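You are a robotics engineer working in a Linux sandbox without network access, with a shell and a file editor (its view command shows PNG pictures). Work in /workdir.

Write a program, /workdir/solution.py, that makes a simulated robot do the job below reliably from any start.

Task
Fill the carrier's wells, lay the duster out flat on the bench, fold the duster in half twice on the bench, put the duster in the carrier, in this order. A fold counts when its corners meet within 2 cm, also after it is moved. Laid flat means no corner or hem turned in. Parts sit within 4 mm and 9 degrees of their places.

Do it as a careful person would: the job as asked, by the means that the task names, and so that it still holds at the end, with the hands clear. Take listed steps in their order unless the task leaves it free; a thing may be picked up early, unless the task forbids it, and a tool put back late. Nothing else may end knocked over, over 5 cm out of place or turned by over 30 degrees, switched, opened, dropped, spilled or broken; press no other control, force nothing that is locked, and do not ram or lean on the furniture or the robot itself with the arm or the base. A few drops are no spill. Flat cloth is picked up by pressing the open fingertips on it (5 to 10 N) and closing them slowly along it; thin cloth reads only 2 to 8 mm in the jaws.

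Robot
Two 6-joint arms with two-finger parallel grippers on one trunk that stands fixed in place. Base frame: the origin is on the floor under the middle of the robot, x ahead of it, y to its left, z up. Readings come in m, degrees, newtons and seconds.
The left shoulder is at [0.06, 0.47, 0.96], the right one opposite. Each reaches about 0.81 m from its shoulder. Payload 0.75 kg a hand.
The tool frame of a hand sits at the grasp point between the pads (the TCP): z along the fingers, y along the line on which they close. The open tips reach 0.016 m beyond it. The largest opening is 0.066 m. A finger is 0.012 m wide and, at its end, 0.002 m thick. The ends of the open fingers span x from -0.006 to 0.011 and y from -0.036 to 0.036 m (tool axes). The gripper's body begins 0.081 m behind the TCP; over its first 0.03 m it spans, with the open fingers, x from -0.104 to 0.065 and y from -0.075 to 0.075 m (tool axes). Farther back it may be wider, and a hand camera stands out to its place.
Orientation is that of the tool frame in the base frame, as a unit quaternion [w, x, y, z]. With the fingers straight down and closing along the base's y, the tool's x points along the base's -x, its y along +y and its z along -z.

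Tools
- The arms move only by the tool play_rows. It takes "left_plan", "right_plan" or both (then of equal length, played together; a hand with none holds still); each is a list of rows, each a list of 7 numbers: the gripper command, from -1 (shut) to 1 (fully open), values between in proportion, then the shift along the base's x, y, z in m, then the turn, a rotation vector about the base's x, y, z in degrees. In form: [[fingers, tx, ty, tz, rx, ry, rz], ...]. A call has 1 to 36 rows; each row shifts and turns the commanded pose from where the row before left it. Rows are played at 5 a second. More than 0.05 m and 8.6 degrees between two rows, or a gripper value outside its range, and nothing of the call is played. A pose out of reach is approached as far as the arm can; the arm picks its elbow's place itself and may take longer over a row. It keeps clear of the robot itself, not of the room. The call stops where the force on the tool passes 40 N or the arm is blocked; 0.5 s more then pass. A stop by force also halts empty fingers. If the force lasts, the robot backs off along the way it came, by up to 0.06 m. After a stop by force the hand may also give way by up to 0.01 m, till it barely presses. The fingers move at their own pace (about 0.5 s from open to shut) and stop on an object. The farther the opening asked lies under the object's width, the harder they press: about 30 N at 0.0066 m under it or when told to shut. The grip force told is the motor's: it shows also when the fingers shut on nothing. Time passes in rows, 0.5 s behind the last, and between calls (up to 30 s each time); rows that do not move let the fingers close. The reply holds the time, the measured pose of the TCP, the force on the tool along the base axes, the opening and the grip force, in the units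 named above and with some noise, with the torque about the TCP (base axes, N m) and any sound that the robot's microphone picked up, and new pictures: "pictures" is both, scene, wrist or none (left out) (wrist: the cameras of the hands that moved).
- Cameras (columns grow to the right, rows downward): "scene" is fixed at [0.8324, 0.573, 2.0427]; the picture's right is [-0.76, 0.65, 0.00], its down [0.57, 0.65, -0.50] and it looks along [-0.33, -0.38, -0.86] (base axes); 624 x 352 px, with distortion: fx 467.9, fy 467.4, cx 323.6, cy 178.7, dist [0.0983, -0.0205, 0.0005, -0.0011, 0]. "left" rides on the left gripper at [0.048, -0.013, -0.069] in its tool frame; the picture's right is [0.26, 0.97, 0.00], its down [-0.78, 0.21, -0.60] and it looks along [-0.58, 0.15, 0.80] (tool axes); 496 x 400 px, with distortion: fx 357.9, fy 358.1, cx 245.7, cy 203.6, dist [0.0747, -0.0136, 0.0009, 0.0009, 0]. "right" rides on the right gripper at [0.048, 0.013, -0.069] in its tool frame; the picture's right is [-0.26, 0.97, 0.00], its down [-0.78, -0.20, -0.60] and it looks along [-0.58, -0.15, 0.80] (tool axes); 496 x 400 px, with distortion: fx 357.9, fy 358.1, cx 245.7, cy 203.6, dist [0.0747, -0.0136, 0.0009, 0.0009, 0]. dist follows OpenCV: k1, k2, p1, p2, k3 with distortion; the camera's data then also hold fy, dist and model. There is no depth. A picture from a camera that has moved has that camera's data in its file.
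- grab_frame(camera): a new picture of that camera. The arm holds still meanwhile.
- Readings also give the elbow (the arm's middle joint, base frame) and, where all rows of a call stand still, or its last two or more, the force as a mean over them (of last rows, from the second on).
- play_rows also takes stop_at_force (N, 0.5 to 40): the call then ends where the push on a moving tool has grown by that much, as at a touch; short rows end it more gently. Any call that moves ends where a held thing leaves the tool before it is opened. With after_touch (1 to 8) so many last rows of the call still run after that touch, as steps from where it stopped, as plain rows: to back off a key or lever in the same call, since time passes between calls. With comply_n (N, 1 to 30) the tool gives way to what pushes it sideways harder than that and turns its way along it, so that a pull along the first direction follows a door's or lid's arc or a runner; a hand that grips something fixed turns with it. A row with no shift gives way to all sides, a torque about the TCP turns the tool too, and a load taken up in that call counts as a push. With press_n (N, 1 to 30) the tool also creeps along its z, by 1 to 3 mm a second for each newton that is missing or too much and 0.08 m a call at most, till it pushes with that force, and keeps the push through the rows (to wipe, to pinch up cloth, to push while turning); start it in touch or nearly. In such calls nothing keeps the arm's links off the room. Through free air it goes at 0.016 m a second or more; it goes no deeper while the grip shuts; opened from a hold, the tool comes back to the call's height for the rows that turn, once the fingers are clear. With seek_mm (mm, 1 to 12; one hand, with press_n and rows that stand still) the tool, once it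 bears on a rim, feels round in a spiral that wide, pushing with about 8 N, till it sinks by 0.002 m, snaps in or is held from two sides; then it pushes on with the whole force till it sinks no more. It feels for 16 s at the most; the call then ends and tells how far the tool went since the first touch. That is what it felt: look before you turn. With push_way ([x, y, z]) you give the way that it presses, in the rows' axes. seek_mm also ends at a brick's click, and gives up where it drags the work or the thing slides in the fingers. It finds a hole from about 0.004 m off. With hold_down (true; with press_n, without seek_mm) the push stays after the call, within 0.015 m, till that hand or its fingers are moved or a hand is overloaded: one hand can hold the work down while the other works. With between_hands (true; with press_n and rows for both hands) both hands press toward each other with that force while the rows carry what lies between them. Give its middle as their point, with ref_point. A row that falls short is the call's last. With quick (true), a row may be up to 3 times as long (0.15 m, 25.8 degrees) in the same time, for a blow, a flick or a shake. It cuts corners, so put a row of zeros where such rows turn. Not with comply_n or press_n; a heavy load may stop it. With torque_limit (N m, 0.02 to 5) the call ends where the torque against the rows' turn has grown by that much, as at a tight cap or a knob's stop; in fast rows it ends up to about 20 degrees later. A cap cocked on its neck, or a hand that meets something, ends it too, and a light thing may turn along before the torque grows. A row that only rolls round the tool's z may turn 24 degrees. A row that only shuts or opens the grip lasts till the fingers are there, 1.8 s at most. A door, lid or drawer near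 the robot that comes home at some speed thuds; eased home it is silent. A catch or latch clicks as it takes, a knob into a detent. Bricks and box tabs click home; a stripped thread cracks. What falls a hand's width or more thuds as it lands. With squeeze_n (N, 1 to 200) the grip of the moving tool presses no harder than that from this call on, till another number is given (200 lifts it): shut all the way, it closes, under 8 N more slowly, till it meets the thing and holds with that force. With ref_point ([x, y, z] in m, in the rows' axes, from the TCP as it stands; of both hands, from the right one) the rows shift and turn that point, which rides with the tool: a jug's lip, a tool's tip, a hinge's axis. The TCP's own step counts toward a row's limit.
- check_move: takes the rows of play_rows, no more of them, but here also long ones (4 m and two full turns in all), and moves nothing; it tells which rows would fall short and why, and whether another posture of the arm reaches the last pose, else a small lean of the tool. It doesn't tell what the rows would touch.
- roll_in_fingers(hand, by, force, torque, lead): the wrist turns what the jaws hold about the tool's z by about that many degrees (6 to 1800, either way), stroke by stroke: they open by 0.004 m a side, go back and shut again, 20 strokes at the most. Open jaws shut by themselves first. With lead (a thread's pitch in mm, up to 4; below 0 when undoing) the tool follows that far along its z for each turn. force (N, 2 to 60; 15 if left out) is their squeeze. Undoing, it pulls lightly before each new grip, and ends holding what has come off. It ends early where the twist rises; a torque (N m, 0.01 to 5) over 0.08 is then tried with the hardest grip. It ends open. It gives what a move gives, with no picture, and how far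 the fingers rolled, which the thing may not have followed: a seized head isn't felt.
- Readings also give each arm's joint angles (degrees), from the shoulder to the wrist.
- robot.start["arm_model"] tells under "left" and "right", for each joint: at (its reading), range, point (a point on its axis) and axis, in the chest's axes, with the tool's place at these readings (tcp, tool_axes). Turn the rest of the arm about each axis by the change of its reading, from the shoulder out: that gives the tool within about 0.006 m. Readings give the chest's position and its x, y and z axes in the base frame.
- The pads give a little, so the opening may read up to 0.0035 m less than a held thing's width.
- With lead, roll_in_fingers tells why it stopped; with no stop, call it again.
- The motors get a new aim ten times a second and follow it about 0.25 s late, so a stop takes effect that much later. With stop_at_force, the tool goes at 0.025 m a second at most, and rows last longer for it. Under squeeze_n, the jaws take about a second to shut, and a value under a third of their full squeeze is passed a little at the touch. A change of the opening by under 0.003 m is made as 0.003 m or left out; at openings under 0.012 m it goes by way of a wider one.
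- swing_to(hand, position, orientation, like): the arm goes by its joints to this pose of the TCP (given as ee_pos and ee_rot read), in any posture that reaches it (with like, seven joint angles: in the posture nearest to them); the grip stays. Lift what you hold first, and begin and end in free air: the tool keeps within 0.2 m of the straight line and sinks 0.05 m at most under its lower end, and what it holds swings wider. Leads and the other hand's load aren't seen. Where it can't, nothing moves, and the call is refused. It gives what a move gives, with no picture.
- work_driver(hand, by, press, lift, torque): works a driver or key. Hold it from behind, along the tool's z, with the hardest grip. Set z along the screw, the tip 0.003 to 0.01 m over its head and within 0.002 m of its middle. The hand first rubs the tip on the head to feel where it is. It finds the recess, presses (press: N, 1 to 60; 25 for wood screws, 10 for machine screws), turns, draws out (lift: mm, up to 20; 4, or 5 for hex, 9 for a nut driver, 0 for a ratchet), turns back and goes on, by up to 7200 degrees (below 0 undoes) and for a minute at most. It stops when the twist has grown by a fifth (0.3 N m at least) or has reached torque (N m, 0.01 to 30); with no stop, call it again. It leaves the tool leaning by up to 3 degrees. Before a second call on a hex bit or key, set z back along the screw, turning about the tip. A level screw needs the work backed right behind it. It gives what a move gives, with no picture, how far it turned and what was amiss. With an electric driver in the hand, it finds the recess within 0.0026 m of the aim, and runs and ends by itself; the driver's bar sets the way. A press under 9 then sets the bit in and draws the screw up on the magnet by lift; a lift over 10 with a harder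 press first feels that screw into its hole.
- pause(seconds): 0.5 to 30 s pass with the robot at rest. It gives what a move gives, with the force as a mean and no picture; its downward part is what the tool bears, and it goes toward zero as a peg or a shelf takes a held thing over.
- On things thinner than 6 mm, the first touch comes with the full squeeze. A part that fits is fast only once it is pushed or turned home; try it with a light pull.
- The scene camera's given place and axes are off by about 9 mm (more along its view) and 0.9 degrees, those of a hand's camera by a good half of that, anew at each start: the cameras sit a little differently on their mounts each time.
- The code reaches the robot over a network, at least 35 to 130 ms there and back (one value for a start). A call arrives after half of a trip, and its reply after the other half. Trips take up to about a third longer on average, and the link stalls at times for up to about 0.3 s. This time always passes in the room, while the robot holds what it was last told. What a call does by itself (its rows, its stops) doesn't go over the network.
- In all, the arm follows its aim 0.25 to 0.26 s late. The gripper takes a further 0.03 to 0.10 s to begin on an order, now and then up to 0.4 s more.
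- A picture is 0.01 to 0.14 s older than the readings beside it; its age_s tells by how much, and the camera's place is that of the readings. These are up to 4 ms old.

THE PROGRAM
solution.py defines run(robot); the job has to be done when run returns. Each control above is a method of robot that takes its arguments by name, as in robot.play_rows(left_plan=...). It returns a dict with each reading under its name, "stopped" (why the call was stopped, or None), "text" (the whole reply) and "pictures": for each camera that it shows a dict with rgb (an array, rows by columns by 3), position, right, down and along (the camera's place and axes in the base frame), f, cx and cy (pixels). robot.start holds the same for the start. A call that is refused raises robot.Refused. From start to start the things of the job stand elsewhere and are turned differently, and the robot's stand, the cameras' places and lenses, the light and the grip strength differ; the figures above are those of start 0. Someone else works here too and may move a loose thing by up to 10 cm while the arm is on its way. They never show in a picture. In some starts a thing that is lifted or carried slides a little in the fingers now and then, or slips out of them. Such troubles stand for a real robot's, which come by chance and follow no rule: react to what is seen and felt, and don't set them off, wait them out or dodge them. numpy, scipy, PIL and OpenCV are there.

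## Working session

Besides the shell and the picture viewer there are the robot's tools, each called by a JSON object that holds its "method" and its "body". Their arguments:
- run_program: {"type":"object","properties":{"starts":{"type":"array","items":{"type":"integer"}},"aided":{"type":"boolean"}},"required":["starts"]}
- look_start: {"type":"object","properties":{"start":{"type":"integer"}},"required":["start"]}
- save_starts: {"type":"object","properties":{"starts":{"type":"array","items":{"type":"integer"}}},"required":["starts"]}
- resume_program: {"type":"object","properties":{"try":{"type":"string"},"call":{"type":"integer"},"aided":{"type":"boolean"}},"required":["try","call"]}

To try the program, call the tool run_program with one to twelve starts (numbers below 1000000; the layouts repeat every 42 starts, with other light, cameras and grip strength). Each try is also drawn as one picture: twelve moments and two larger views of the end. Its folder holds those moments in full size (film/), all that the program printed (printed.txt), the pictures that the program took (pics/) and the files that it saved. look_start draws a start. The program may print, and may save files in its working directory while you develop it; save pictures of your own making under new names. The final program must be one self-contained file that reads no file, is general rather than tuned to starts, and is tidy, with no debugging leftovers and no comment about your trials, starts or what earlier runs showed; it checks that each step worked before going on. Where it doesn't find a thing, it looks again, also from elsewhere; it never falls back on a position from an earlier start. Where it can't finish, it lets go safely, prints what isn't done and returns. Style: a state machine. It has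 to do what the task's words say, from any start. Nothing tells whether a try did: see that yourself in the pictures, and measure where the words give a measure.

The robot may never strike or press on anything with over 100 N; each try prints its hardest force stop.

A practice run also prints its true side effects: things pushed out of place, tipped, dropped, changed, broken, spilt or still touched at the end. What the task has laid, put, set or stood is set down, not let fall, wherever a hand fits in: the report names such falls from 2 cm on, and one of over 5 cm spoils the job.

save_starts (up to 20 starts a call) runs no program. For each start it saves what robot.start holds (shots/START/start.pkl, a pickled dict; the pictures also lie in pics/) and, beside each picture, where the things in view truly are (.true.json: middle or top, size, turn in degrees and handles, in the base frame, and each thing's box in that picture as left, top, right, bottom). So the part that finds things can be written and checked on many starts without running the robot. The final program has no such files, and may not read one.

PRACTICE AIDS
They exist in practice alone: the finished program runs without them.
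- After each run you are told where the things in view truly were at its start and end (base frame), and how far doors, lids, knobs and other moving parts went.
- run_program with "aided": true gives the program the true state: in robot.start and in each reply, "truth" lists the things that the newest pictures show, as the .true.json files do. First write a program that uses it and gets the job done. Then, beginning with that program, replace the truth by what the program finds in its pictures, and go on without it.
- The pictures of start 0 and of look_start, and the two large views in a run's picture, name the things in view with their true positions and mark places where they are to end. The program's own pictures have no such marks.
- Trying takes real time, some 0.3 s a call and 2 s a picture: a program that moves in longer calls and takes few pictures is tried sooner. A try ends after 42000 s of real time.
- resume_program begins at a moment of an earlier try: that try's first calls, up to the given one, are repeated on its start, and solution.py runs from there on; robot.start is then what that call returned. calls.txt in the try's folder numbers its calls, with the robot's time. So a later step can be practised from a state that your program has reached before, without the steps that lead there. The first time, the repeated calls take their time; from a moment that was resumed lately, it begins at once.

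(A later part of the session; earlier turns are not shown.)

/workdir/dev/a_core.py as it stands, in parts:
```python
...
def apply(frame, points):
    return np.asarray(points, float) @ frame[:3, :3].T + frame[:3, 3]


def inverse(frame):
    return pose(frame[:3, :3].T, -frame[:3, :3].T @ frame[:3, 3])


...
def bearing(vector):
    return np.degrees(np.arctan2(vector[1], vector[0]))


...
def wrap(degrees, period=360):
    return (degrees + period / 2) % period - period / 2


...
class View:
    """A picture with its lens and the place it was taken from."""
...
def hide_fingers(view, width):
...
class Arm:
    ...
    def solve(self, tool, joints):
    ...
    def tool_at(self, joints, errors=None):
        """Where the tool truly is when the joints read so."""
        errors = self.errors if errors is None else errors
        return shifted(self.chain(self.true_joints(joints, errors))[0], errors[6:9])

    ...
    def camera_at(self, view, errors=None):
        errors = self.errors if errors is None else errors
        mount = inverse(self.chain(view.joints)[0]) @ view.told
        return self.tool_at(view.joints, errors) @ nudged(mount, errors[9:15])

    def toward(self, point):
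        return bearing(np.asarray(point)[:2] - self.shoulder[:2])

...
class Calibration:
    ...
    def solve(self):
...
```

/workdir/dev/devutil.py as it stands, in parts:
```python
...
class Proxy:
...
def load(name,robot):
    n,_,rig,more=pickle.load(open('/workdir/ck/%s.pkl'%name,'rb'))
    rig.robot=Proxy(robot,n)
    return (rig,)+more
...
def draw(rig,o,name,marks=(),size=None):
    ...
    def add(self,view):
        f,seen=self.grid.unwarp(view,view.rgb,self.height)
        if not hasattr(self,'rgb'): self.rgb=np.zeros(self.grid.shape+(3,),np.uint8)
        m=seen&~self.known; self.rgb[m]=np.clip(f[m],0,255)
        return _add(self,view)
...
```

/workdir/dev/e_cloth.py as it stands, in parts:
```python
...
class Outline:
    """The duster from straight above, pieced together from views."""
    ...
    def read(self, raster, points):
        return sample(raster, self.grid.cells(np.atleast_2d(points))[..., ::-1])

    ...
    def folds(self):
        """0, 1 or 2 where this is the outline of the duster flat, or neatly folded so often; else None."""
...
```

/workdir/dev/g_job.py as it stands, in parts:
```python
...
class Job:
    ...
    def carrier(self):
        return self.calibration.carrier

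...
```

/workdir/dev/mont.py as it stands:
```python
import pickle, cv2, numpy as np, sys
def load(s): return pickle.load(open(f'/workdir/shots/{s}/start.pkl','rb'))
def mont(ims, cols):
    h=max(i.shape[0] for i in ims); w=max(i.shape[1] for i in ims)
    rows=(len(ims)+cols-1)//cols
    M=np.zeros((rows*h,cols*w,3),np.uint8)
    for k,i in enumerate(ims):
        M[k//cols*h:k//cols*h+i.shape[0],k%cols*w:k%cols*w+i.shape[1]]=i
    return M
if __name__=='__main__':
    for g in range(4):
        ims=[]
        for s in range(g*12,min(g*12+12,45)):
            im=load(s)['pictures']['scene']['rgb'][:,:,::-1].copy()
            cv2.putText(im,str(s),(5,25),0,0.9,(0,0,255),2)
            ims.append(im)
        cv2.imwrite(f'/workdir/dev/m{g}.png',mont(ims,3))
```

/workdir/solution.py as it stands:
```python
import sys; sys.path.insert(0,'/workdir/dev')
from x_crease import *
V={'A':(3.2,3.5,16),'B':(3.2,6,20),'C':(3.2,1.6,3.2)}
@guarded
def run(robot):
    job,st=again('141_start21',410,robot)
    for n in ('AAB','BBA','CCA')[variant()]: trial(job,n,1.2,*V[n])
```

```bash
cd /workdir/dev; grep -n '^def \|"""' x_pack.py x_modes.py x_pinch.py | cut -c1-200; cat d_setup.py; ls ../runs | tail -50 | tr '\n' ' '; df -h /workdir | tail -1
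```

```text
x_pack.py:2:def rel(rig,say,arm):
x_pack.py:4:def trial(job,k,arm,tl=0,follow=1.0,force=7,bite=0.028,gape=0.04,share=0.5):
x_pack.py:15:def pinned(job,k,pin=0.042,deep=0.022,back=0.004,lean=50,opening=0.04,share=0.5,wide=0.05,force=6):
x_pack.py:30:def near_take(job,follow,gape=0.056,side=0.06,tl=3,lean=30,k=0):
x_pack.py:38:def crease_take(job,follow,gape=0.06,tl=3,share=0.5):
x_pack.py:46:def rock_take(job,arm,dh,cap,lean,gape=0.06,follow=1.0,ch=0,drag=0.035,force=7):
x_pack.py:61:def rock_setup(job):
x_modes.py:3:def take_mode(rig,arm,tip,other,modes):
x_modes.py:21:def hem2(rig,holds,kinds,frame,span,legs,y0,speed=0.2):
x_modes.py:24:def cycle(job,modes,tag):
x_pinch.py:3:def crop(rig,arm,name):
x_pinch.py:5:def trial(job,arm,tip,other,bite=0.028,gape=0.036,tl=4,follow=1.0,lead=0.003,force=7,along=0.018,step=0.005,pics=True,home=None):
from a_core import *


# ---------------------------------------------------------------- getting ready

def park(rig, *arms):
    """Take the hands up, then back beside the shoulders."""
    goals = {}
    for arm in arms:
        side = np.sign(arm.shoulder[1])
        rest = pose(hand(10 * side), (arm.shoulder[0] + 0.27, arm.shoulder[1] + 0.06 * side, BENCH + 0.27))
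        lifted = shifted(arm.tool, UP * max(0.0, BENCH + 0.2 - arm.tool[2, 3]))
        while arm.stretch(lifted) > 0.97:
            lifted = shifted(lifted, -0.01 * way(arm.toward(lifted[:3, 3])))
        if length(gap(arm.tool, rest)[3:]) > 0.02:
            goals[arm] = [lifted, rest]
    if goals:
        rig.move(goals, speed=0.2)


def viewpoint(arm, point, distance, yaw=0.0, lean=0.0, sway=0.0, floor=BENCH + 0.15, spot=(0.0, -0.1)):
    """A pose within reach that shows the point, as near as may be to the one asked for."""
    toward = arm.toward(point)
    for more in range(0, 70, 4):
        for sign in (1, -1):
            for farther in (0.0, 0.04, 0.08, 0.12, 0.18):
                rotation = turn(way(toward) * np.radians(sway)) @ hand(toward + yaw, lean + sign * more, toward)
                tool = arm.aiming(rotation, point, distance + farther, spot)
                if tool[2, 3] > floor and rotation[2, 2] < -0.6 and arm.reaches(tool):
                    return tool
    raise Setback("no pose shows that place")


def calibrate_fingers(rig, calibration, arm):
    """Find the camera's place on the hand, from the fingertips against the bare bench."""
    side = np.sign(arm.shoulder[1])
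    for x, y, yaw in ((0.55, 0.1, 0), (0.56, 0.25, -20), (0.5, 0.0, -40), (0.5, 0.4, 0), (0.55, 0.0, 20)):
        place = (x, y * side + (0.0 if side > 0 else -0.2), BENCH + 0.19)
        tool = pose(hand(arm.toward(place) + yaw * side, 12), place)
        if arm.reaches(tool):
            rig.move({arm: tool}, speed=0.2)
            if calibration.add_fingertips(arm, rig.look(arm)):
                return
    raise Setback("the fingertips are not seen")


def guess_carrier(rig):
    """Roughly where the carrier stands: from the scene camera, else from the right hand's."""
    low, high = (0.15, -0.8), (0.85, 0.5)
    carrier, score = search_carrier(rig.look_scene(), low, high, range(-180, 180, 4))
    if score > 8:
        return carrier
    for x, y in ((0.4, -0.35), (0.4, -0.15), (0.4, -0.55), (0.6, -0.35), (0.6, -0.1), (0.4, 0.05)):
        rig.move({rig.right: viewpoint(rig.right, (x, y, BENCH), 0.42, lean=-15)}, speed=0.2)
        carrier, score = search_carrier(rig.look(rig.right), low, high, range(-180, 180, 4))
        if score > 9.5:
            return carrier
    raise Setback("the carrier is not found")


def calibrate_arm(rig, calibration, arm, carrier, angles):
    """Look at the wells' rings from several sides."""
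    seen = 0
    for distance, yaw, lean, sway in angles:
        if calibration.place is not None:
            carrier = calibration.carrier
        middle, heading = apply(carrier, WELLS_MIDDLE), bearing(carrier[:3, 0])
        rig.move({arm: viewpoint(arm, middle, distance, yaw, lean, sway, spot=(0.0, -0.15))}, speed=0.2)
        seen += calibration.add_rings(arm, rig.look(arm), middle - 0.22, middle + 0.22, heading + np.arange(-12, 13, 4))
    if seen < 3:
        raise Setback("the wells' rings are not seen")


RIGHT_ANGLES = ((0.32, -10, -15, 0), (0.26, -70, -10, 15), (0.26, -20, 20, -15), (0.26, 40, -5, -12),
                (0.24, 0, -30, 10), (0.25, -35, 5, 25), (0.24, -10, 0, 0))
LEFT_ANGLES = ((0.32, 0, 0, 0), (0.32, -35, 0, 0), (0.32, 30, 0, 0), (0.36, 0, 15, 20), (0.3, -10, 10, -20))
098_start13 099_start13 100_start13 101_start13 102_start13 103_start13 104_start13 105_start13 106_start13 107_start13 108_start13 109_start13 110_start13 111_start13 112_start13 113_start13 114_start13 115_start13 116_start13 117_start13 118_start13 119_start13 120_start13 121_start13 122_start13 123_start13 124_start13 125_start13 126_start13 127_start13 128_start13 129_start13 130_start13 131_start13 132_start13 133_start13 134_start13 135_start13 136_start13 137_start13 138_start13 139_start21 139_start3 140_start13 141_start21 142_start21 143_start21 144_start21 145_start21 146_start21 /dev/vda        252G  5.4G   76G   7% /
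```

```bash
cd /workdir/dev; cat > build.py <<'E'
import re,sys
out=[]
for i,n in enumerate(('a_core','d_setup','b_sight','c_parts','e_cloth','g_job')):
    L=[l for l in open('/workdir/dev/%s.py'%n).read().split('\n') if not l.rstrip().endswith('# DEV') and not re.match(r'from [a-g]_\w+ import',l)]
    out.append('\n'.join(L).strip('\n'))
s=open('/workdir/dev/head.txt').read()+'\n\n\n'.join(out)+'\n'
open(sys.argv[1] if len(sys.argv)>1 else '/workdir/solution.py','w').write(s)
compile(s,'solution','exec'); print(len(s.split('\n')),'lines')
import ast,builtins
t=ast.parse(s); names={n.id for n in ast.walk(t) if isinstance(n,ast.Name) and isinstance(n.ctx,ast.Load)}
bound={n.id for n in ast.walk(t) if isinstance(n,ast.Name) and isinstance(n.ctx,ast.Store)}|{n.name for n in ast.walk(t) if isinstance(n,(ast.FunctionDef,ast.ClassDef,ast.ExceptHandler))}|{n.arg for n in ast.walk(t) if isinstance(n,ast.arg)}|{(n.asname or n.name) for n in ast.walk(t) if isinstance(n,ast.alias)}
print('unbound',names-bound-set(dir(builtins)))
attrs={n.attr for n in ast.walk(t) if isinstance(n,ast.Attribute)}
print('unused',[n.name for n in ast.walk(t) if isinstance(n,(ast.FunctionDef,ast.ClassDef)) and n.name not in names|attrs and n.name not in('__init__','run')],[n for n in bound if n and n.isupper() and n not in names|attrs])
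E
cat > head.txt <<'E'
"""Fill the carrier's wells, lay the duster flat, fold it twice and put it in the carrier.

Lengths are in metres, in the base frame; poses are 4 x 4 matrices. The state machine, Job, is at the end.
"""
E
python3 build.py; grep -n "print(" ../solution.py
```

```text
2234 lines
unbound set()
unused [] []
2043:                print(f"{state.__name__}: {setback}")
2089:        print("Not done: " + "; ".join(undone) + "." if undone else "Done.")
```

{"method": "run_program", "body": {"starts": [34]}}

```text
start 34: the program ran to its end; ended at 3331 s after 1962 calls; force stops 0; side effects: none; picture: runs/147_start34/film.png
truly, at the start (base frame, m): screen spray middle [0.625, -0.432, 0.796], turned -89.0 degrees; contact cleaner middle [0.622, -0.302, 0.791], turned -89.0 degrees; dusting brush middle [0.619, -0.177, 0.784], turned -89.0 degrees; heat paste middle [0.627, -0.497, 0.767], turned -89.0 degrees; solder dispenser middle [0.623, -0.367, 0.775], turned -89.0 degrees; fuse pack middle [0.62, -0.237, 0.77], turned -89.0 degrees; duster middle [0.515, 0.101, 0.761], its own corners [[0.489, 0.107, 0.741], [0.437, 0.036, 0.761], [0.641, 0.078, 0.741], [0.549, 0.207, 0.742]], 24% lying open; carrier top [0.427, -0.288, 0.744], turned -88.0 degrees; house-call carrier middle [0.428, -0.353, 0.757], turned -88.0 degrees; long steel tray middle [0.623, -0.337, 0.746], turned -89.0 degrees
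truly, at the end (base frame, m): screen spray middle [0.504, -0.43, 0.796], turned -139.0 degrees; contact cleaner middle [0.505, -0.494, 0.791], turned -108.0 degrees; dusting brush middle [0.435, -0.432, 0.784], turned -97.0 degrees; heat paste middle [0.437, -0.495, 0.767], turned 173.0 degrees; solder dispenser middle [0.365, -0.435, 0.775], turned -90.0 degrees; fuse pack middle [0.366, -0.497, 0.77], turned -88.0 degrees; duster middle [0.463, 0.095, 0.747], its own corners [[0.511, 0.173, 0.742], [0.478, -0.006, 0.748], [0.322, 0.132, 0.759], [0.364, 0.22, 0.741]], 47% lying open; bench top [0.614, -0.268, 0.74], turned -88.0 degrees; carrier top [0.427, -0.288, 0.744], turned -88.0 degrees; blue plug middle [0.324, 0.51, 0.746], turned -88.0 degrees; white plug middle [0.32, 0.564, 0.746], turned -88.0 degrees; blue lead middle [0.455, 0.512, 0.743]; house-call carrier middle [0.429, -0.353, 0.757], turned -88.0 degrees; folded blue t-shirt middle [0.514, -0.755, 0.769], turned -87.0 degrees; folded blue t-shirt middle [0.52, -0.762, 0.749], turned -90.0 degrees; long steel tray middle [0.623, -0.337, 0.746], turned -89.0 degrees
fold_first: the duster's lower corners are not seen
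open_duster: the duster slipped out of the fingers
fold_first: the duster's lower corners are not seen
fold_first: the duster's lower corners are not seen
fold_first: the duster's lower corners are not seen
fold_first: the duster's lower corners are not seen
Not done: the duster is not laid flat and folded twice; the duster is not in the carrier.
```

```bash
cd /workdir/dev; sed -n 1,45p x_pack.py | cut -c1-330; for r in ../runs/12[0-9]_* ../runs/13[0-5]_*; do echo $r; grep -h -E "TRIAL|REL|PINNED|NEAR" $r/log.txt | head -4 | cut -c1-150; done
```

```text
from x_fold import *
def rel(rig,say,arm):
    c=tcorners(rig); print(say,'w %.1f'%(arm.width*1e3),((arm.tip-UP*BENCH)*1e3).round(),((c[3]-UP*BENCH)*1e3).round(),'rel',*((c[:3]-c[3])*1e3).round().astype(int))
def trial(job,k,arm,tl=0,follow=1.0,force=7,bite=0.028,gape=0.04,share=0.5):
    rig=job.rig; q=job.outline.corners(); inward=np.cross(UP,unit(q[1]-q[0])); p=q[0]+share*(q[1]-q[0])+getattr(job,'moved',0)
    crease=close_look(rig,arm,p).edge(p,inward)
    tool=over_hem(arm,crease+(bite-gape/2-(BITE-GAPE/2))*inward,inward,job.solids(None),20,tl); closing=unit(at_height(tool[:3,1],0))
    press_on(rig,arm,tool,gape,force); print('TRIAL',k,tl,follow,force,bite,gape,'lean %.0f yaw %.0f'%(np.degrees(np.arccos(-tool[2,2])),bearing(closing)-bearing(inward)),crease); rel(rig,' pressed',arm)
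    widths=np.r_[np.arange(gape-0.005,0.006,-0.005),0,0]; steps=-follow*np.diff(np.r_[gape,np.maximum(widths,0.004)])/2
    rig.take(rig.robot.play_rows(**{arm.side+'_plan':[[float(order(w)),*map(float,s*closing),0,0,0] for w,s in zip(widths,steps)]},press_n=force,push_way=DOWN)); arm.grip=-1.0
    rel(rig,' shut',arm); shot(rig,arm,'%02da'%k); T=arm.tool; yaw=yaw_of(arm); tip=at_height(arm.tip,BENCH)
    rig.move({arm:[aloft(arm,tip+UP*z-d*inward,yaw) for z,d in ((0.03,0),(0.09,0.01))]},speed=0.08); rel(rig,' up',arm); shot(rig,arm,'%02db'%k)
    rig.move({arm:[aloft(arm,tip+UP*z-0.04*inward,yaw,20,bearing(inward)) for z in (0.05,0.016)]},speed=0.08); job.moved=getattr(job,'moved',0)-0.04*inward
    release(rig,{arm:Hold(T,outward=-90)}); rel(rig,' off',arm)
def pinned(job,k,pin=0.042,deep=0.022,back=0.004,lean=50,opening=0.04,share=0.5,wide=0.05,force=6):
    rig=job.rig; L,arm=rig.arms; q=job.outline.corners(); inward=np.cross(UP,unit(q[1]-q[0])); p=q[0]+share*(q[1]-q[0])+getattr(job,'moved',0)
    crease=close_look(rig,arm,p).edge(p,inward); print('TRIAL',k,pin,deep,back,crease)
    rot=hand(bearing(inward)-90,lean,bearing(inward))
    def at(inset,height,width=opening): return holding(rot,crease+inset*inward+UP*height,lower_finger(rot,width))
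    rig.move({arm:at(-0.06,0.06)},grips={arm:order(opening)})
    press_on(rig,L,holding(hand(bearing(-inward),44),crease+pin*inward),wide,force); rel(rig,' pinned',L)
    rig.move({arm:[at(-0.015,0.03),at(-0.015,0.009)]},speed=0.08); rig.play({arm:[None]*6},press_n=3,push_way=DOWN)
    height=apply(arm.tool,lower_finger(rot,opening))[2]-BENCH
    rig.move({arm:at(deep,height)},speed=0.04); rel(rig,' under',arm); shot(rig,arm,'%02da'%k); print(L.force,arm.force,(apply(arm.tool,lower_finger(rot,opening))-crease)*1e3)
    widths=np.r_[np.arange(opening-0.007,0.006,-0.007),0,0]
    rig.play({arm:[at(deep-back*np.clip((0.025-w)/0.015,0,1),height+0.001,max(w,0.006)) for w in widths]},{arm:order(widths)}); rel(rig,' shut',arm); shot(rig,arm,'%02db'%k)
    rig.move({L:shifted(L.tool,UP*0.03+0.01*inward)},speed=0.08); rig.move({L:backed(L.tool,0.1)}); park(rig,L); rel(rig,' free',arm)
    job.holds[arm]=Hold(arm.tool,wrap(bearing(inward)-yaw_of(arm)))
    rig.move({arm:shifted(arm.tool,UP*0.02-0.01*inward)},speed=0.06); rel(rig,' up',arm)
def near_take(job,follow,gape=0.056,side=0.06,tl=3,lean=30,k=0):
    rig=job.rig; L,R=rig.arms; q=job.outline.corners(); X=unit(q[1]-q[0]); Y=np.cross(UP,X); stack(rig,'start')
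    p=close_look(rig,L,q[3]-side*Y).edge(q[3]-side*Y,X); yaw=bearing(-Y)
    def at(x,z,back=tl): return holding(turn(np.cross(X,UP)*np.radians(back))@hand(yaw,lean),p+x*X+UP*z)
    pinch(rig,L,at(gape/2-0.008,0),X,gape,follow); stack(rig,'pinched'); snap(rig,L,'a')
    rig.move({L:[at(0.07,0.08),at(0.14,0.15),at(0.18,0.18)]},speed=0.08); stack(rig,'hang'); rig.robot.pause(seconds=1.0)
    rig.move({L:[at(0.18,0.135),at(0.14,0.08),at(0.09,0.04,10),at(0.072,0.016,15)]},speed=0.08); stack(rig,'low'); print('w',L.width)
    rig.set_grip(L,GAPE); rig.move({L:[at(0.06,0.016,-8),at(0.02,0.016,-8),at(0.02,0.1,0)]},speed=0.08); stack(rig,'off')
def crease_take(job,follow,gape=0.06,tl=3,share=0.5):
    rig=job.rig; L,R=rig.arms; q=job.outline.corners(); X=unit(q[1]-q[0]); Y=np.cross(UP,X); stack(rig,'start'); p=q[0]+share*(q[1]-q[0])
    p=close_look(rig,L,p).edge(p,Y); yaw=bearing(X)
    def at(y,z,back=tl): return aloft(L,p+y*Y+UP*z,yaw,back,bearing(Y))
    pinch(rig,L,at(gape/2-0.008,0),Y,gape,follow); stack(rig,'pinched'); snap(rig,L,'a'); b=gape-0.01
    rig.move({L:[at(b-0.02,0.06),at(b-0.03,0.07)]},speed=0.08); stack(rig,'up')
    rig.move({L:[at(b-0.045,0.016)]},speed=0.08); print('w',L.width)
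    rig.set_grip(L,GAPE); rig.move({L:[at(b-0.055,0.022,-8),at(b-0.09,0.025,-15),at(b-0.09,0.1,-15)]},speed=0.08); stack(rig,'off')
../runs/120_start13
../runs/121_start13
../runs/122_start13
../runs/123_start13
../runs/124_start13
../runs/125_start13
../runs/126_start13
../runs/127_start13
../runs/128_start13
../runs/129_start13
../runs/130_start13
../runs/131_start13
../runs/132_start13
../runs/133_start13
../runs/134_start13
../runs/135_start13
```

```bash
cd /workdir/runs/147_start34; ls; ls pics | wc -l; head -c 600 calls.txt; ls pics | grep png | sed -n 40,140p | tr '\n' ' '
```

```text
calls.txt
film
film.png
pics
printed.txt
solution.py
678
1 3.2 s play_rows
2 3.2 s grab_frame
3 11.9 s play_rows
4 12.6 s play_rows
5 14.2 s play_rows
6 15.0 s play_rows
7 17.3 s play_rows
8 18.1 s play_rows
9 21.3 s play_rows
10 22.0 s play_rows
11 24.8 s play_rows
12 25.5 s play_rows
13 28.5 s play_rows
14 29.3 s play_rows
15 32.2 s play_rows
16 33.0 s play_rows
17 35.4 s play_rows
18 36.1 s play_rows
19 39.0 s play_rows
20 39.9 s play_rows
21 42.4 s play_rows
22 43.1 s play_rows
23 45.4 s play_rows
24 47.9 s play_rows
25 48.7 s play_rows
26 52.3 s play_rows
27 53.1 s play_rows
28 56.2 s play_rows
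29 56.9 s play_rows
30 60.3 s play_rows
31 61.1 s 1049_left.png 104_right.png 1057_left.png 1060_right.png 1069_right.png 106_right.png 1074_right.png 1100_left.png 1102_left.png 1105_right.png 110_right.png 1114_left.png 1140_left.png 1142_left.png 1145_right.png 1153_left.png 115_right.png 1176_left.png 1178_left.png 1180_left.png 1183_right.png 1191_left.png 120_right.png 1213_left.png 1215_left.png 1217_left.png 1219_left.png 1222_right.png 1230_left.png 1243_right.png 1244_left.png 1246_right.png 1247_left.png 1249_right.png 1250_left.png 1259_left.png 1261_left.png 1263_left.png 1266_right.png 1274_left.png 1292_left.png 1294_left.png 1297_right.png 1306_left.png 1328_left.png 1330_left.png 1332_left.png 1334_left.png 133_right.png 1342_left.png 1344_left.png 1346_left.png 1354_left.png 1356_left.png 1358_left.png 135_right.png 1361_right.png 1369_left.png 1388_left.png 138_right.png 1390_left.png 1392_left.png 1394_left.png 1397_right.png 1405_left.png 1417_right.png 1418_left.png 1420_right.png 1421_left.png 1423_right.png 1424_left.png 1433_left.png 1435_left.png 1437_left.png 1439_left.png 1442_right.png 144_right.png 1451_left.png 1469_left.png 1471_left.png 1474_right.png 1482_left.png 149_right.png 1504_left.png 1506_left.png 1508_left.png 1510_left.png 1518_left.png 1520_left.png 1523_left.png 1531_left.png 1533_left.png 1535_left.png 1538_right.png 1546_left.png 1564_left.png 1566_left.png 1568_left.png 1570_left.png 1579_left.png 1581_left.png 
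```

View /workdir/runs/147_start34/film.png

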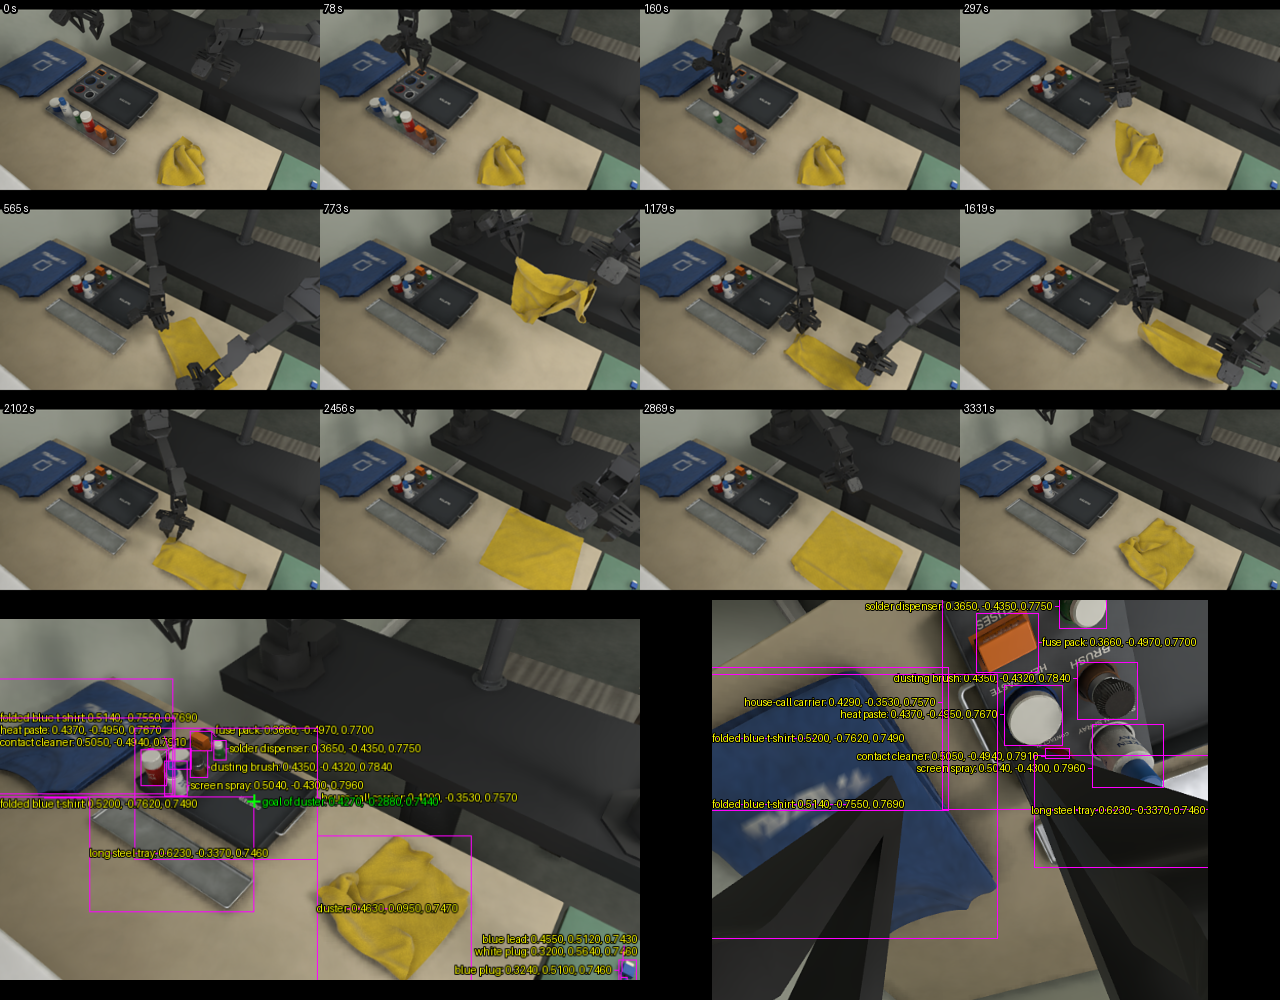

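```bash
cd /workdir/dev; cat ../runs/147_start34/pics/1243_right.json | head -c 700; echo; cat shown.sh; cat mp.py; cat > replay.py <<'E'
import sys,glob,json,re
from devjob import *
from PIL import Image
def views_of(run,rig,first=0):
    out=[]
    for f in sorted(glob.glob('/workdir/runs/%s/pics/*_[lr]*.png'%run),key=lambda f:int(os.path.basename(f).split('_')[0])):
        n,side=os.path.basename(f)[:-4].split('_'); n=int(n)
        if n<first: continue
        d=json.load(open(f[:-4]+'.json')); d['rgb']=np.array(Image.open(f).convert('RGB')); arm=getattr(rig,side); v=View(d)
        told=v.told@inverse(arm.mount); j=arm.TYPICAL+np.radians([arm.toward(told[:3,3])*arm.axes[0][2],0,0,0,0,wrap(arm.toward(told[:3,3])-bearing(told[:3,1])+90)*arm.axes[0][2]])
        v.joints=arm.solve(told,j); v.tool=arm.tool_at(v.joints); v.pose=arm.camera_at(v); v.rgb=v.rgb*arm.balance; v.n=n; v.side=side; v.tip=apply(v.tool,TIP); hide_fingers(v,0.066); out.append(v)
    return out
if __name__=='__main__':
    _,_,rig,more=pickle.load(open('/workdir/ck/filled_34.pkl','rb')); run=sys.argv[1]; os.chdir('/workdir/runs/'+run)
    class R: n=0
    rig.robot=R; rig.reply={}; o=None; last=-9; V=views_of(run,rig,190); T=dict((int(l.split()[0]),float(l.split()[1])) for l in open('calls.txt'))
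    high=lambda v:v.eye[2]>BENCH+0.33
    for v,w in zip(V,V[1:]+[None]):
        if high(v):
            o=(o or Outline(np.array([0.45,0.1,0]),0.55)).add(v)
            if w is None or not high(w) or w.n>v.n+2:
                R.n=v.n; print(v.n,'t=%.0f'%T[v.n],'area %.0f%%'%(o.area/0.11*100),end=''); k=o.folds(); draw(rig,o,str(k)); o=None
E
python3 replay.py 147_start34 | sed 's/  */ /g; s/\. / /g; s/\.\]/]/g; s/ at .*//; s/SHAPE area [0-9.]*//' | awk '{ if ($4+0>85 || ($4+0>46 && $4+0<54)) print; else print $1,$2,$4 }' | cut -c1-130
```

```text
{"position": [0.3669, 0.001, 0.8938], "right": [0.3749, 0.7267, 0.5756], "down": [0.9135, -0.3955, -0.0956], "along": [0.1581, 0.5617, -0.8121], "f": 357.9, "cx": 245.7, "cy": 203.6, "fy": 358.1, "dist": [0.0747, -0.0136, 0.0009, 0.0009, 0], "model": "radial", "age_s": 0.031}
#!/bin/bash
# usage: shown.sh n cols scale globs...   (the n newest runs)
cd /workdir; n=$1; c=$2; s=$3; shift 3; f=""
for d in $(ls -dtr runs/*_start* | tail -$n); do echo "== $d"; cut -c1-${W:-200} $d/log.txt | grep -E "${P:-.}" | tail -${N:-40}
for g in "$@"; do case $g in last:*) IFS=: read _ k p <<<"$g"; f="$f $(ls $d/pics/*$p.png 2>/dev/null | tail -$k)";; first:*) IFS=: read _ j k p <<<"$g"; f="$f $(ls $d/pics/*$p.png 2>/dev/null | tail -n +$j | head -$k)";; *) f="$f $(ls $d/$g 2>/dev/null)";; esac; done; done
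if [ -n "${f// /}" ]; then python3 dev/mp.py $c $s $f; else python3 -c "import cv2,numpy as np; cv2.imwrite('/workdir/dev/v.png',np.zeros((8,8,3),np.uint8))"; fi
import sys, cv2, glob, os
sys.path.insert(0,'/workdir/dev')
from mont import mont
# usage: mp.py cols scale files...
cols=int(sys.argv[1]); sc=float(sys.argv[2]); ims=[]
for f in sys.argv[3:]:
    im=cv2.imread(f); im=cv2.resize(im,None,fx=sc,fy=sc,interpolation=cv2.INTER_AREA if sc<1 else cv2.INTER_CUBIC)
    cv2.putText(im,os.path.basename(f)[:-4],(3,14),0,0.5,(0,0,255),1); ims.append(im)
cv2.imwrite('/workdir/dev/v.png',mont(ims,cols))
214 t=327 24%
225 t=342 30%
273 t=426 area 86%  sides [389 349 195 339] corners [-38 -25 1 -13] strays [-24 -29 -4 -32] [10 28 4 12]
278 t=432 area 100%  sides [331 343 336 325] corners [ -4 -36 -3 -3] strays [-23 -25 -22 -4] [4 5 4 3]
336 t=531 59%
339 t=534 35%
372 t=592 57%
383 t=617 58%
386 t=621 21%
418 t=679 54%
438 t=717 21%
469 t=773 34%
477 t=783 36%
480 t=789 30%
490 t=807 32%
501 t=827 36%
538 t=911 35%
564 t=947 24%
567 t=952 28%
577 t=972 35%
587 t=990 31%
632 t=1066 area 90%  sides [303 329 308 333] corners [ -5 -49 -8 -4] strays [-42 -33 -4 -3] [ 6 10 3 2]
670 t=1125 area 101%  sides [335 337 335 328] corners [ 1 -4 -8 -12] strays [-3 -5 -3 -2] [6 3 3 3]
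714 t=1198 56%
746 t=1253 43%
784 t=1325 area 97%  sides [319 336 340 329] corners [-23 -8 -9 -41] strays [ -7 -7 -26 -35] [5 4 3 5]
818 t=1386 area 102%  sides [333 338 338 332] corners [ -6 -17 -6 -6] strays [-10 -9 -3 -4] [4 3 2 2]
833 t=1414 area 94%  sides [300 339 345 305] corners [ -6 -19 -11 -9] strays [-13 -11 -5 -5] [29 3 2 2]
845 t=1438 58%
876 t=1491 40%
903 t=1538 32%
913 t=1559 33%
947 t=1613 area 53%  sides [334 319 322 284] corners [ -24 -223 -11 -14] strays [-207 -211 -6 -19] [13 12 3 8]
983 t=1674 area 96%  sides [329 323 320 335] corners [-11 -6 -11 -6] strays [-6 -9 -4 -5] [3 6 3 3]
995 t=1700 area 101%  sides [334 331 332 334] corners [-10 -5 3 -5] strays [-4 -2 -3 -4] [3 6 4 3]
1030 t=1767 area 51%  sides [168 340 167 330] corners [ 1 -6 -4 -5] strays [-2 -3 -2 -2] [4 3 3 4]
1049 t=1804 26%
1057 t=1814 26%
1074 t=1841 28%
1102 t=1888 30%
1142 t=1957 62%
1180 t=2015 75%
1219 t=2081 area 100%  sides [334 333 331 329] corners [ -5 -2 -10 -2] strays [ -3 -10 -3 -3] [4 4 2 2]
1263 t=2154 56%
1294 t=2205 43%
1334 t=2273 area 91%  sides [306 334 299 330] corners [-13 -3 -9 -5] strays [-14 -9 -3 -3] [ 4 3 3 17]
1346 t=2291 area 91%  sides [295 330 304 338] corners [-18 -1 -9 -4] strays [-13 -9 -3 -3] [ 4 5 3 14]
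1358 t=2305 area 91%  sides [314 334 295 330] corners [-17 -4 -10 -7] strays [-13 -9 -4 -4] [ 4 2 3 14]
1394 t=2369 area 103%  sides [335 337 340 334] corners [-10 -6 -5 -6] strays [-4 -6 -2 -2] [3 4 2 3]
1439 t=2442 59%
1471 t=2498 area 49%  sides [139 369 187 323] corners [ -3 -9 -32 5] strays [ -5 -14 -27 -8] [ 8 5 17 6]
1510 t=2564 area 92%  sides [311 334 295 331] corners [ 3 -4 -11 -3] strays [-4 -5 -2 -5] [ 5 3 2 14]
1520 t=2580 area 92%  sides [298 334 301 332] corners [ -1 -3 -13 2] strays [-3 -5 -3 -4] [ 5 3 2 20]
1523 t=2588 26%
1535 t=2606 84%
1570 t=2658 area 102%  sides [335 337 337 331] corners [-13 -1 -10 -6] strays [-4 -5 -2 -4] [4 3 3 3]
1585 t=2686 area 102%  sides [327 335 339 338] corners [-11 -1 -11 -6] strays [-4 -4 -2 -4] [4 3 2 2]
1631 t=2763 55%
1662 t=2813 40%
1697 t=2873 73%
1735 t=2932 area 102%  sides [339 332 331 338] corners [ -2 -15 -4 -21] strays [ -4 -3 -7 -16] [4 4 3 3]
1769 t=3000 area 99%  sides [330 333 322 339] corners [ -5 -15 -3 -8] strays [ -4 -10 -4 -3] [4 5 3 3]
1808 t=3058 area 101%  sides [334 334 335 336] corners [ -8 -18 -5 -14] strays [-6 -9 -3 -3] [4 2 2 5]
1821 t=3078 66%
1836 t=3100 36%
1884 t=3185 79%
1921 t=3254 76%
1936 t=3287 79%Traceback (most recent call last):
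  File "/workdir/dev/replay.py", line 22, in <module>
    R.n=v.n; print(v.n,'t=%.0f'%T[v.n],'area %.0f%%'%(o.area/0.11*100),end=''); k=o.folds(); draw(rig,o,str(k)); o=None
                                ~^^^^^
KeyError: 1975
```

```bash
cd /workdir/runs/147_start34; python3 ../../dev/mp.py 10 0.33 top_*.png; ls pics | grep png | sort -n | sed 's/_left.png/L/; s/_right.png/R/' | sed -n 68,110p | tr '\n' ' '
```

```text
316L 318R 319L 322R 323L 332L 334L 336L 339L 342R 350L 370L 372L 381L 383L 386L 389R 397L 416L 418L 436L 438L 465L 467L 469L 477L 480L 488L 490L 499L 501L 504R 512L 536L 538L 564L 567L 575L 577L 585L 587L 590R 599L 
```

View /workdir/dev/v.png

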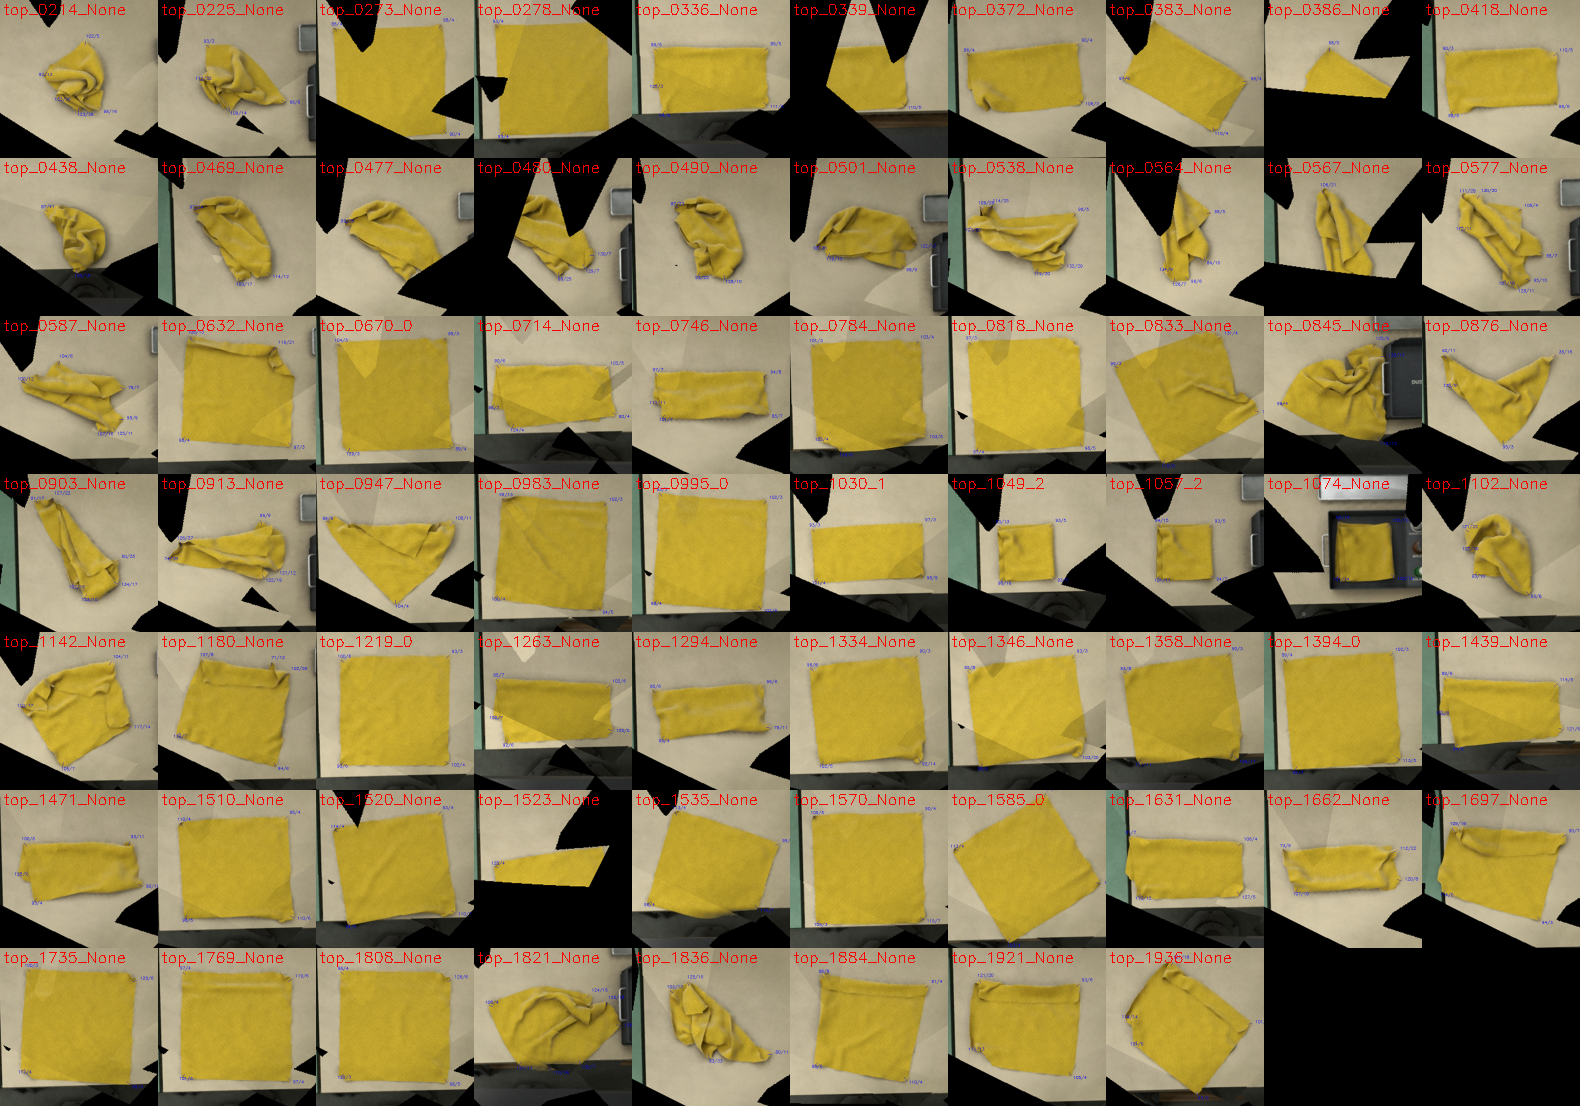

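```bash
cd /workdir/runs/147_start34; ls pics | grep png | sort -n | sed 's/_left.png/L/; s/_right.png/R/' | awk '{n=$1+0; if ((n>276&&n<335)||(n>670&&n<712)||(n>995&&n<1030)) printf "%s ",$1}'; cd pics; python3 ../../../dev/mp.py 6 0.5 31[2-9]_*.png 32[0-9]_*.png 69[0-9]_*.png 70[0-3]_*.png 124[3-9]_*.png 1250_*.png 101[3-9]_*.png 102[0-2]_*.png; sed -n '296,326p' ../calls.txt | awk '{printf "%s:%s ",$1,$2}'
```

```text
278L 281R 290L 302L 315R 316L 318R 319L 322R 323L 332L 334L 673R 681L 694R 695L 697R 698L 700R 701L 710L 998R 1006L 1019R 1020L 1028L 296:457.4 297:458.2 298:461.9 299:465.5 300:466.2 301:469.1 302:470.0 303:471.0 304:472.7 305:474.7 306:476.2 307:478.5 308:479.2 309:481.4 310:482.4 311:483.4 312:485.1 313:487.1 314:488.0 315:489.2 316:491.4 317:493.4 318:496.3 319:497.4 320:499.5 321:501.3 322:502.8 323:504.4 324:508.2 325:510.7 326:511.5 
```

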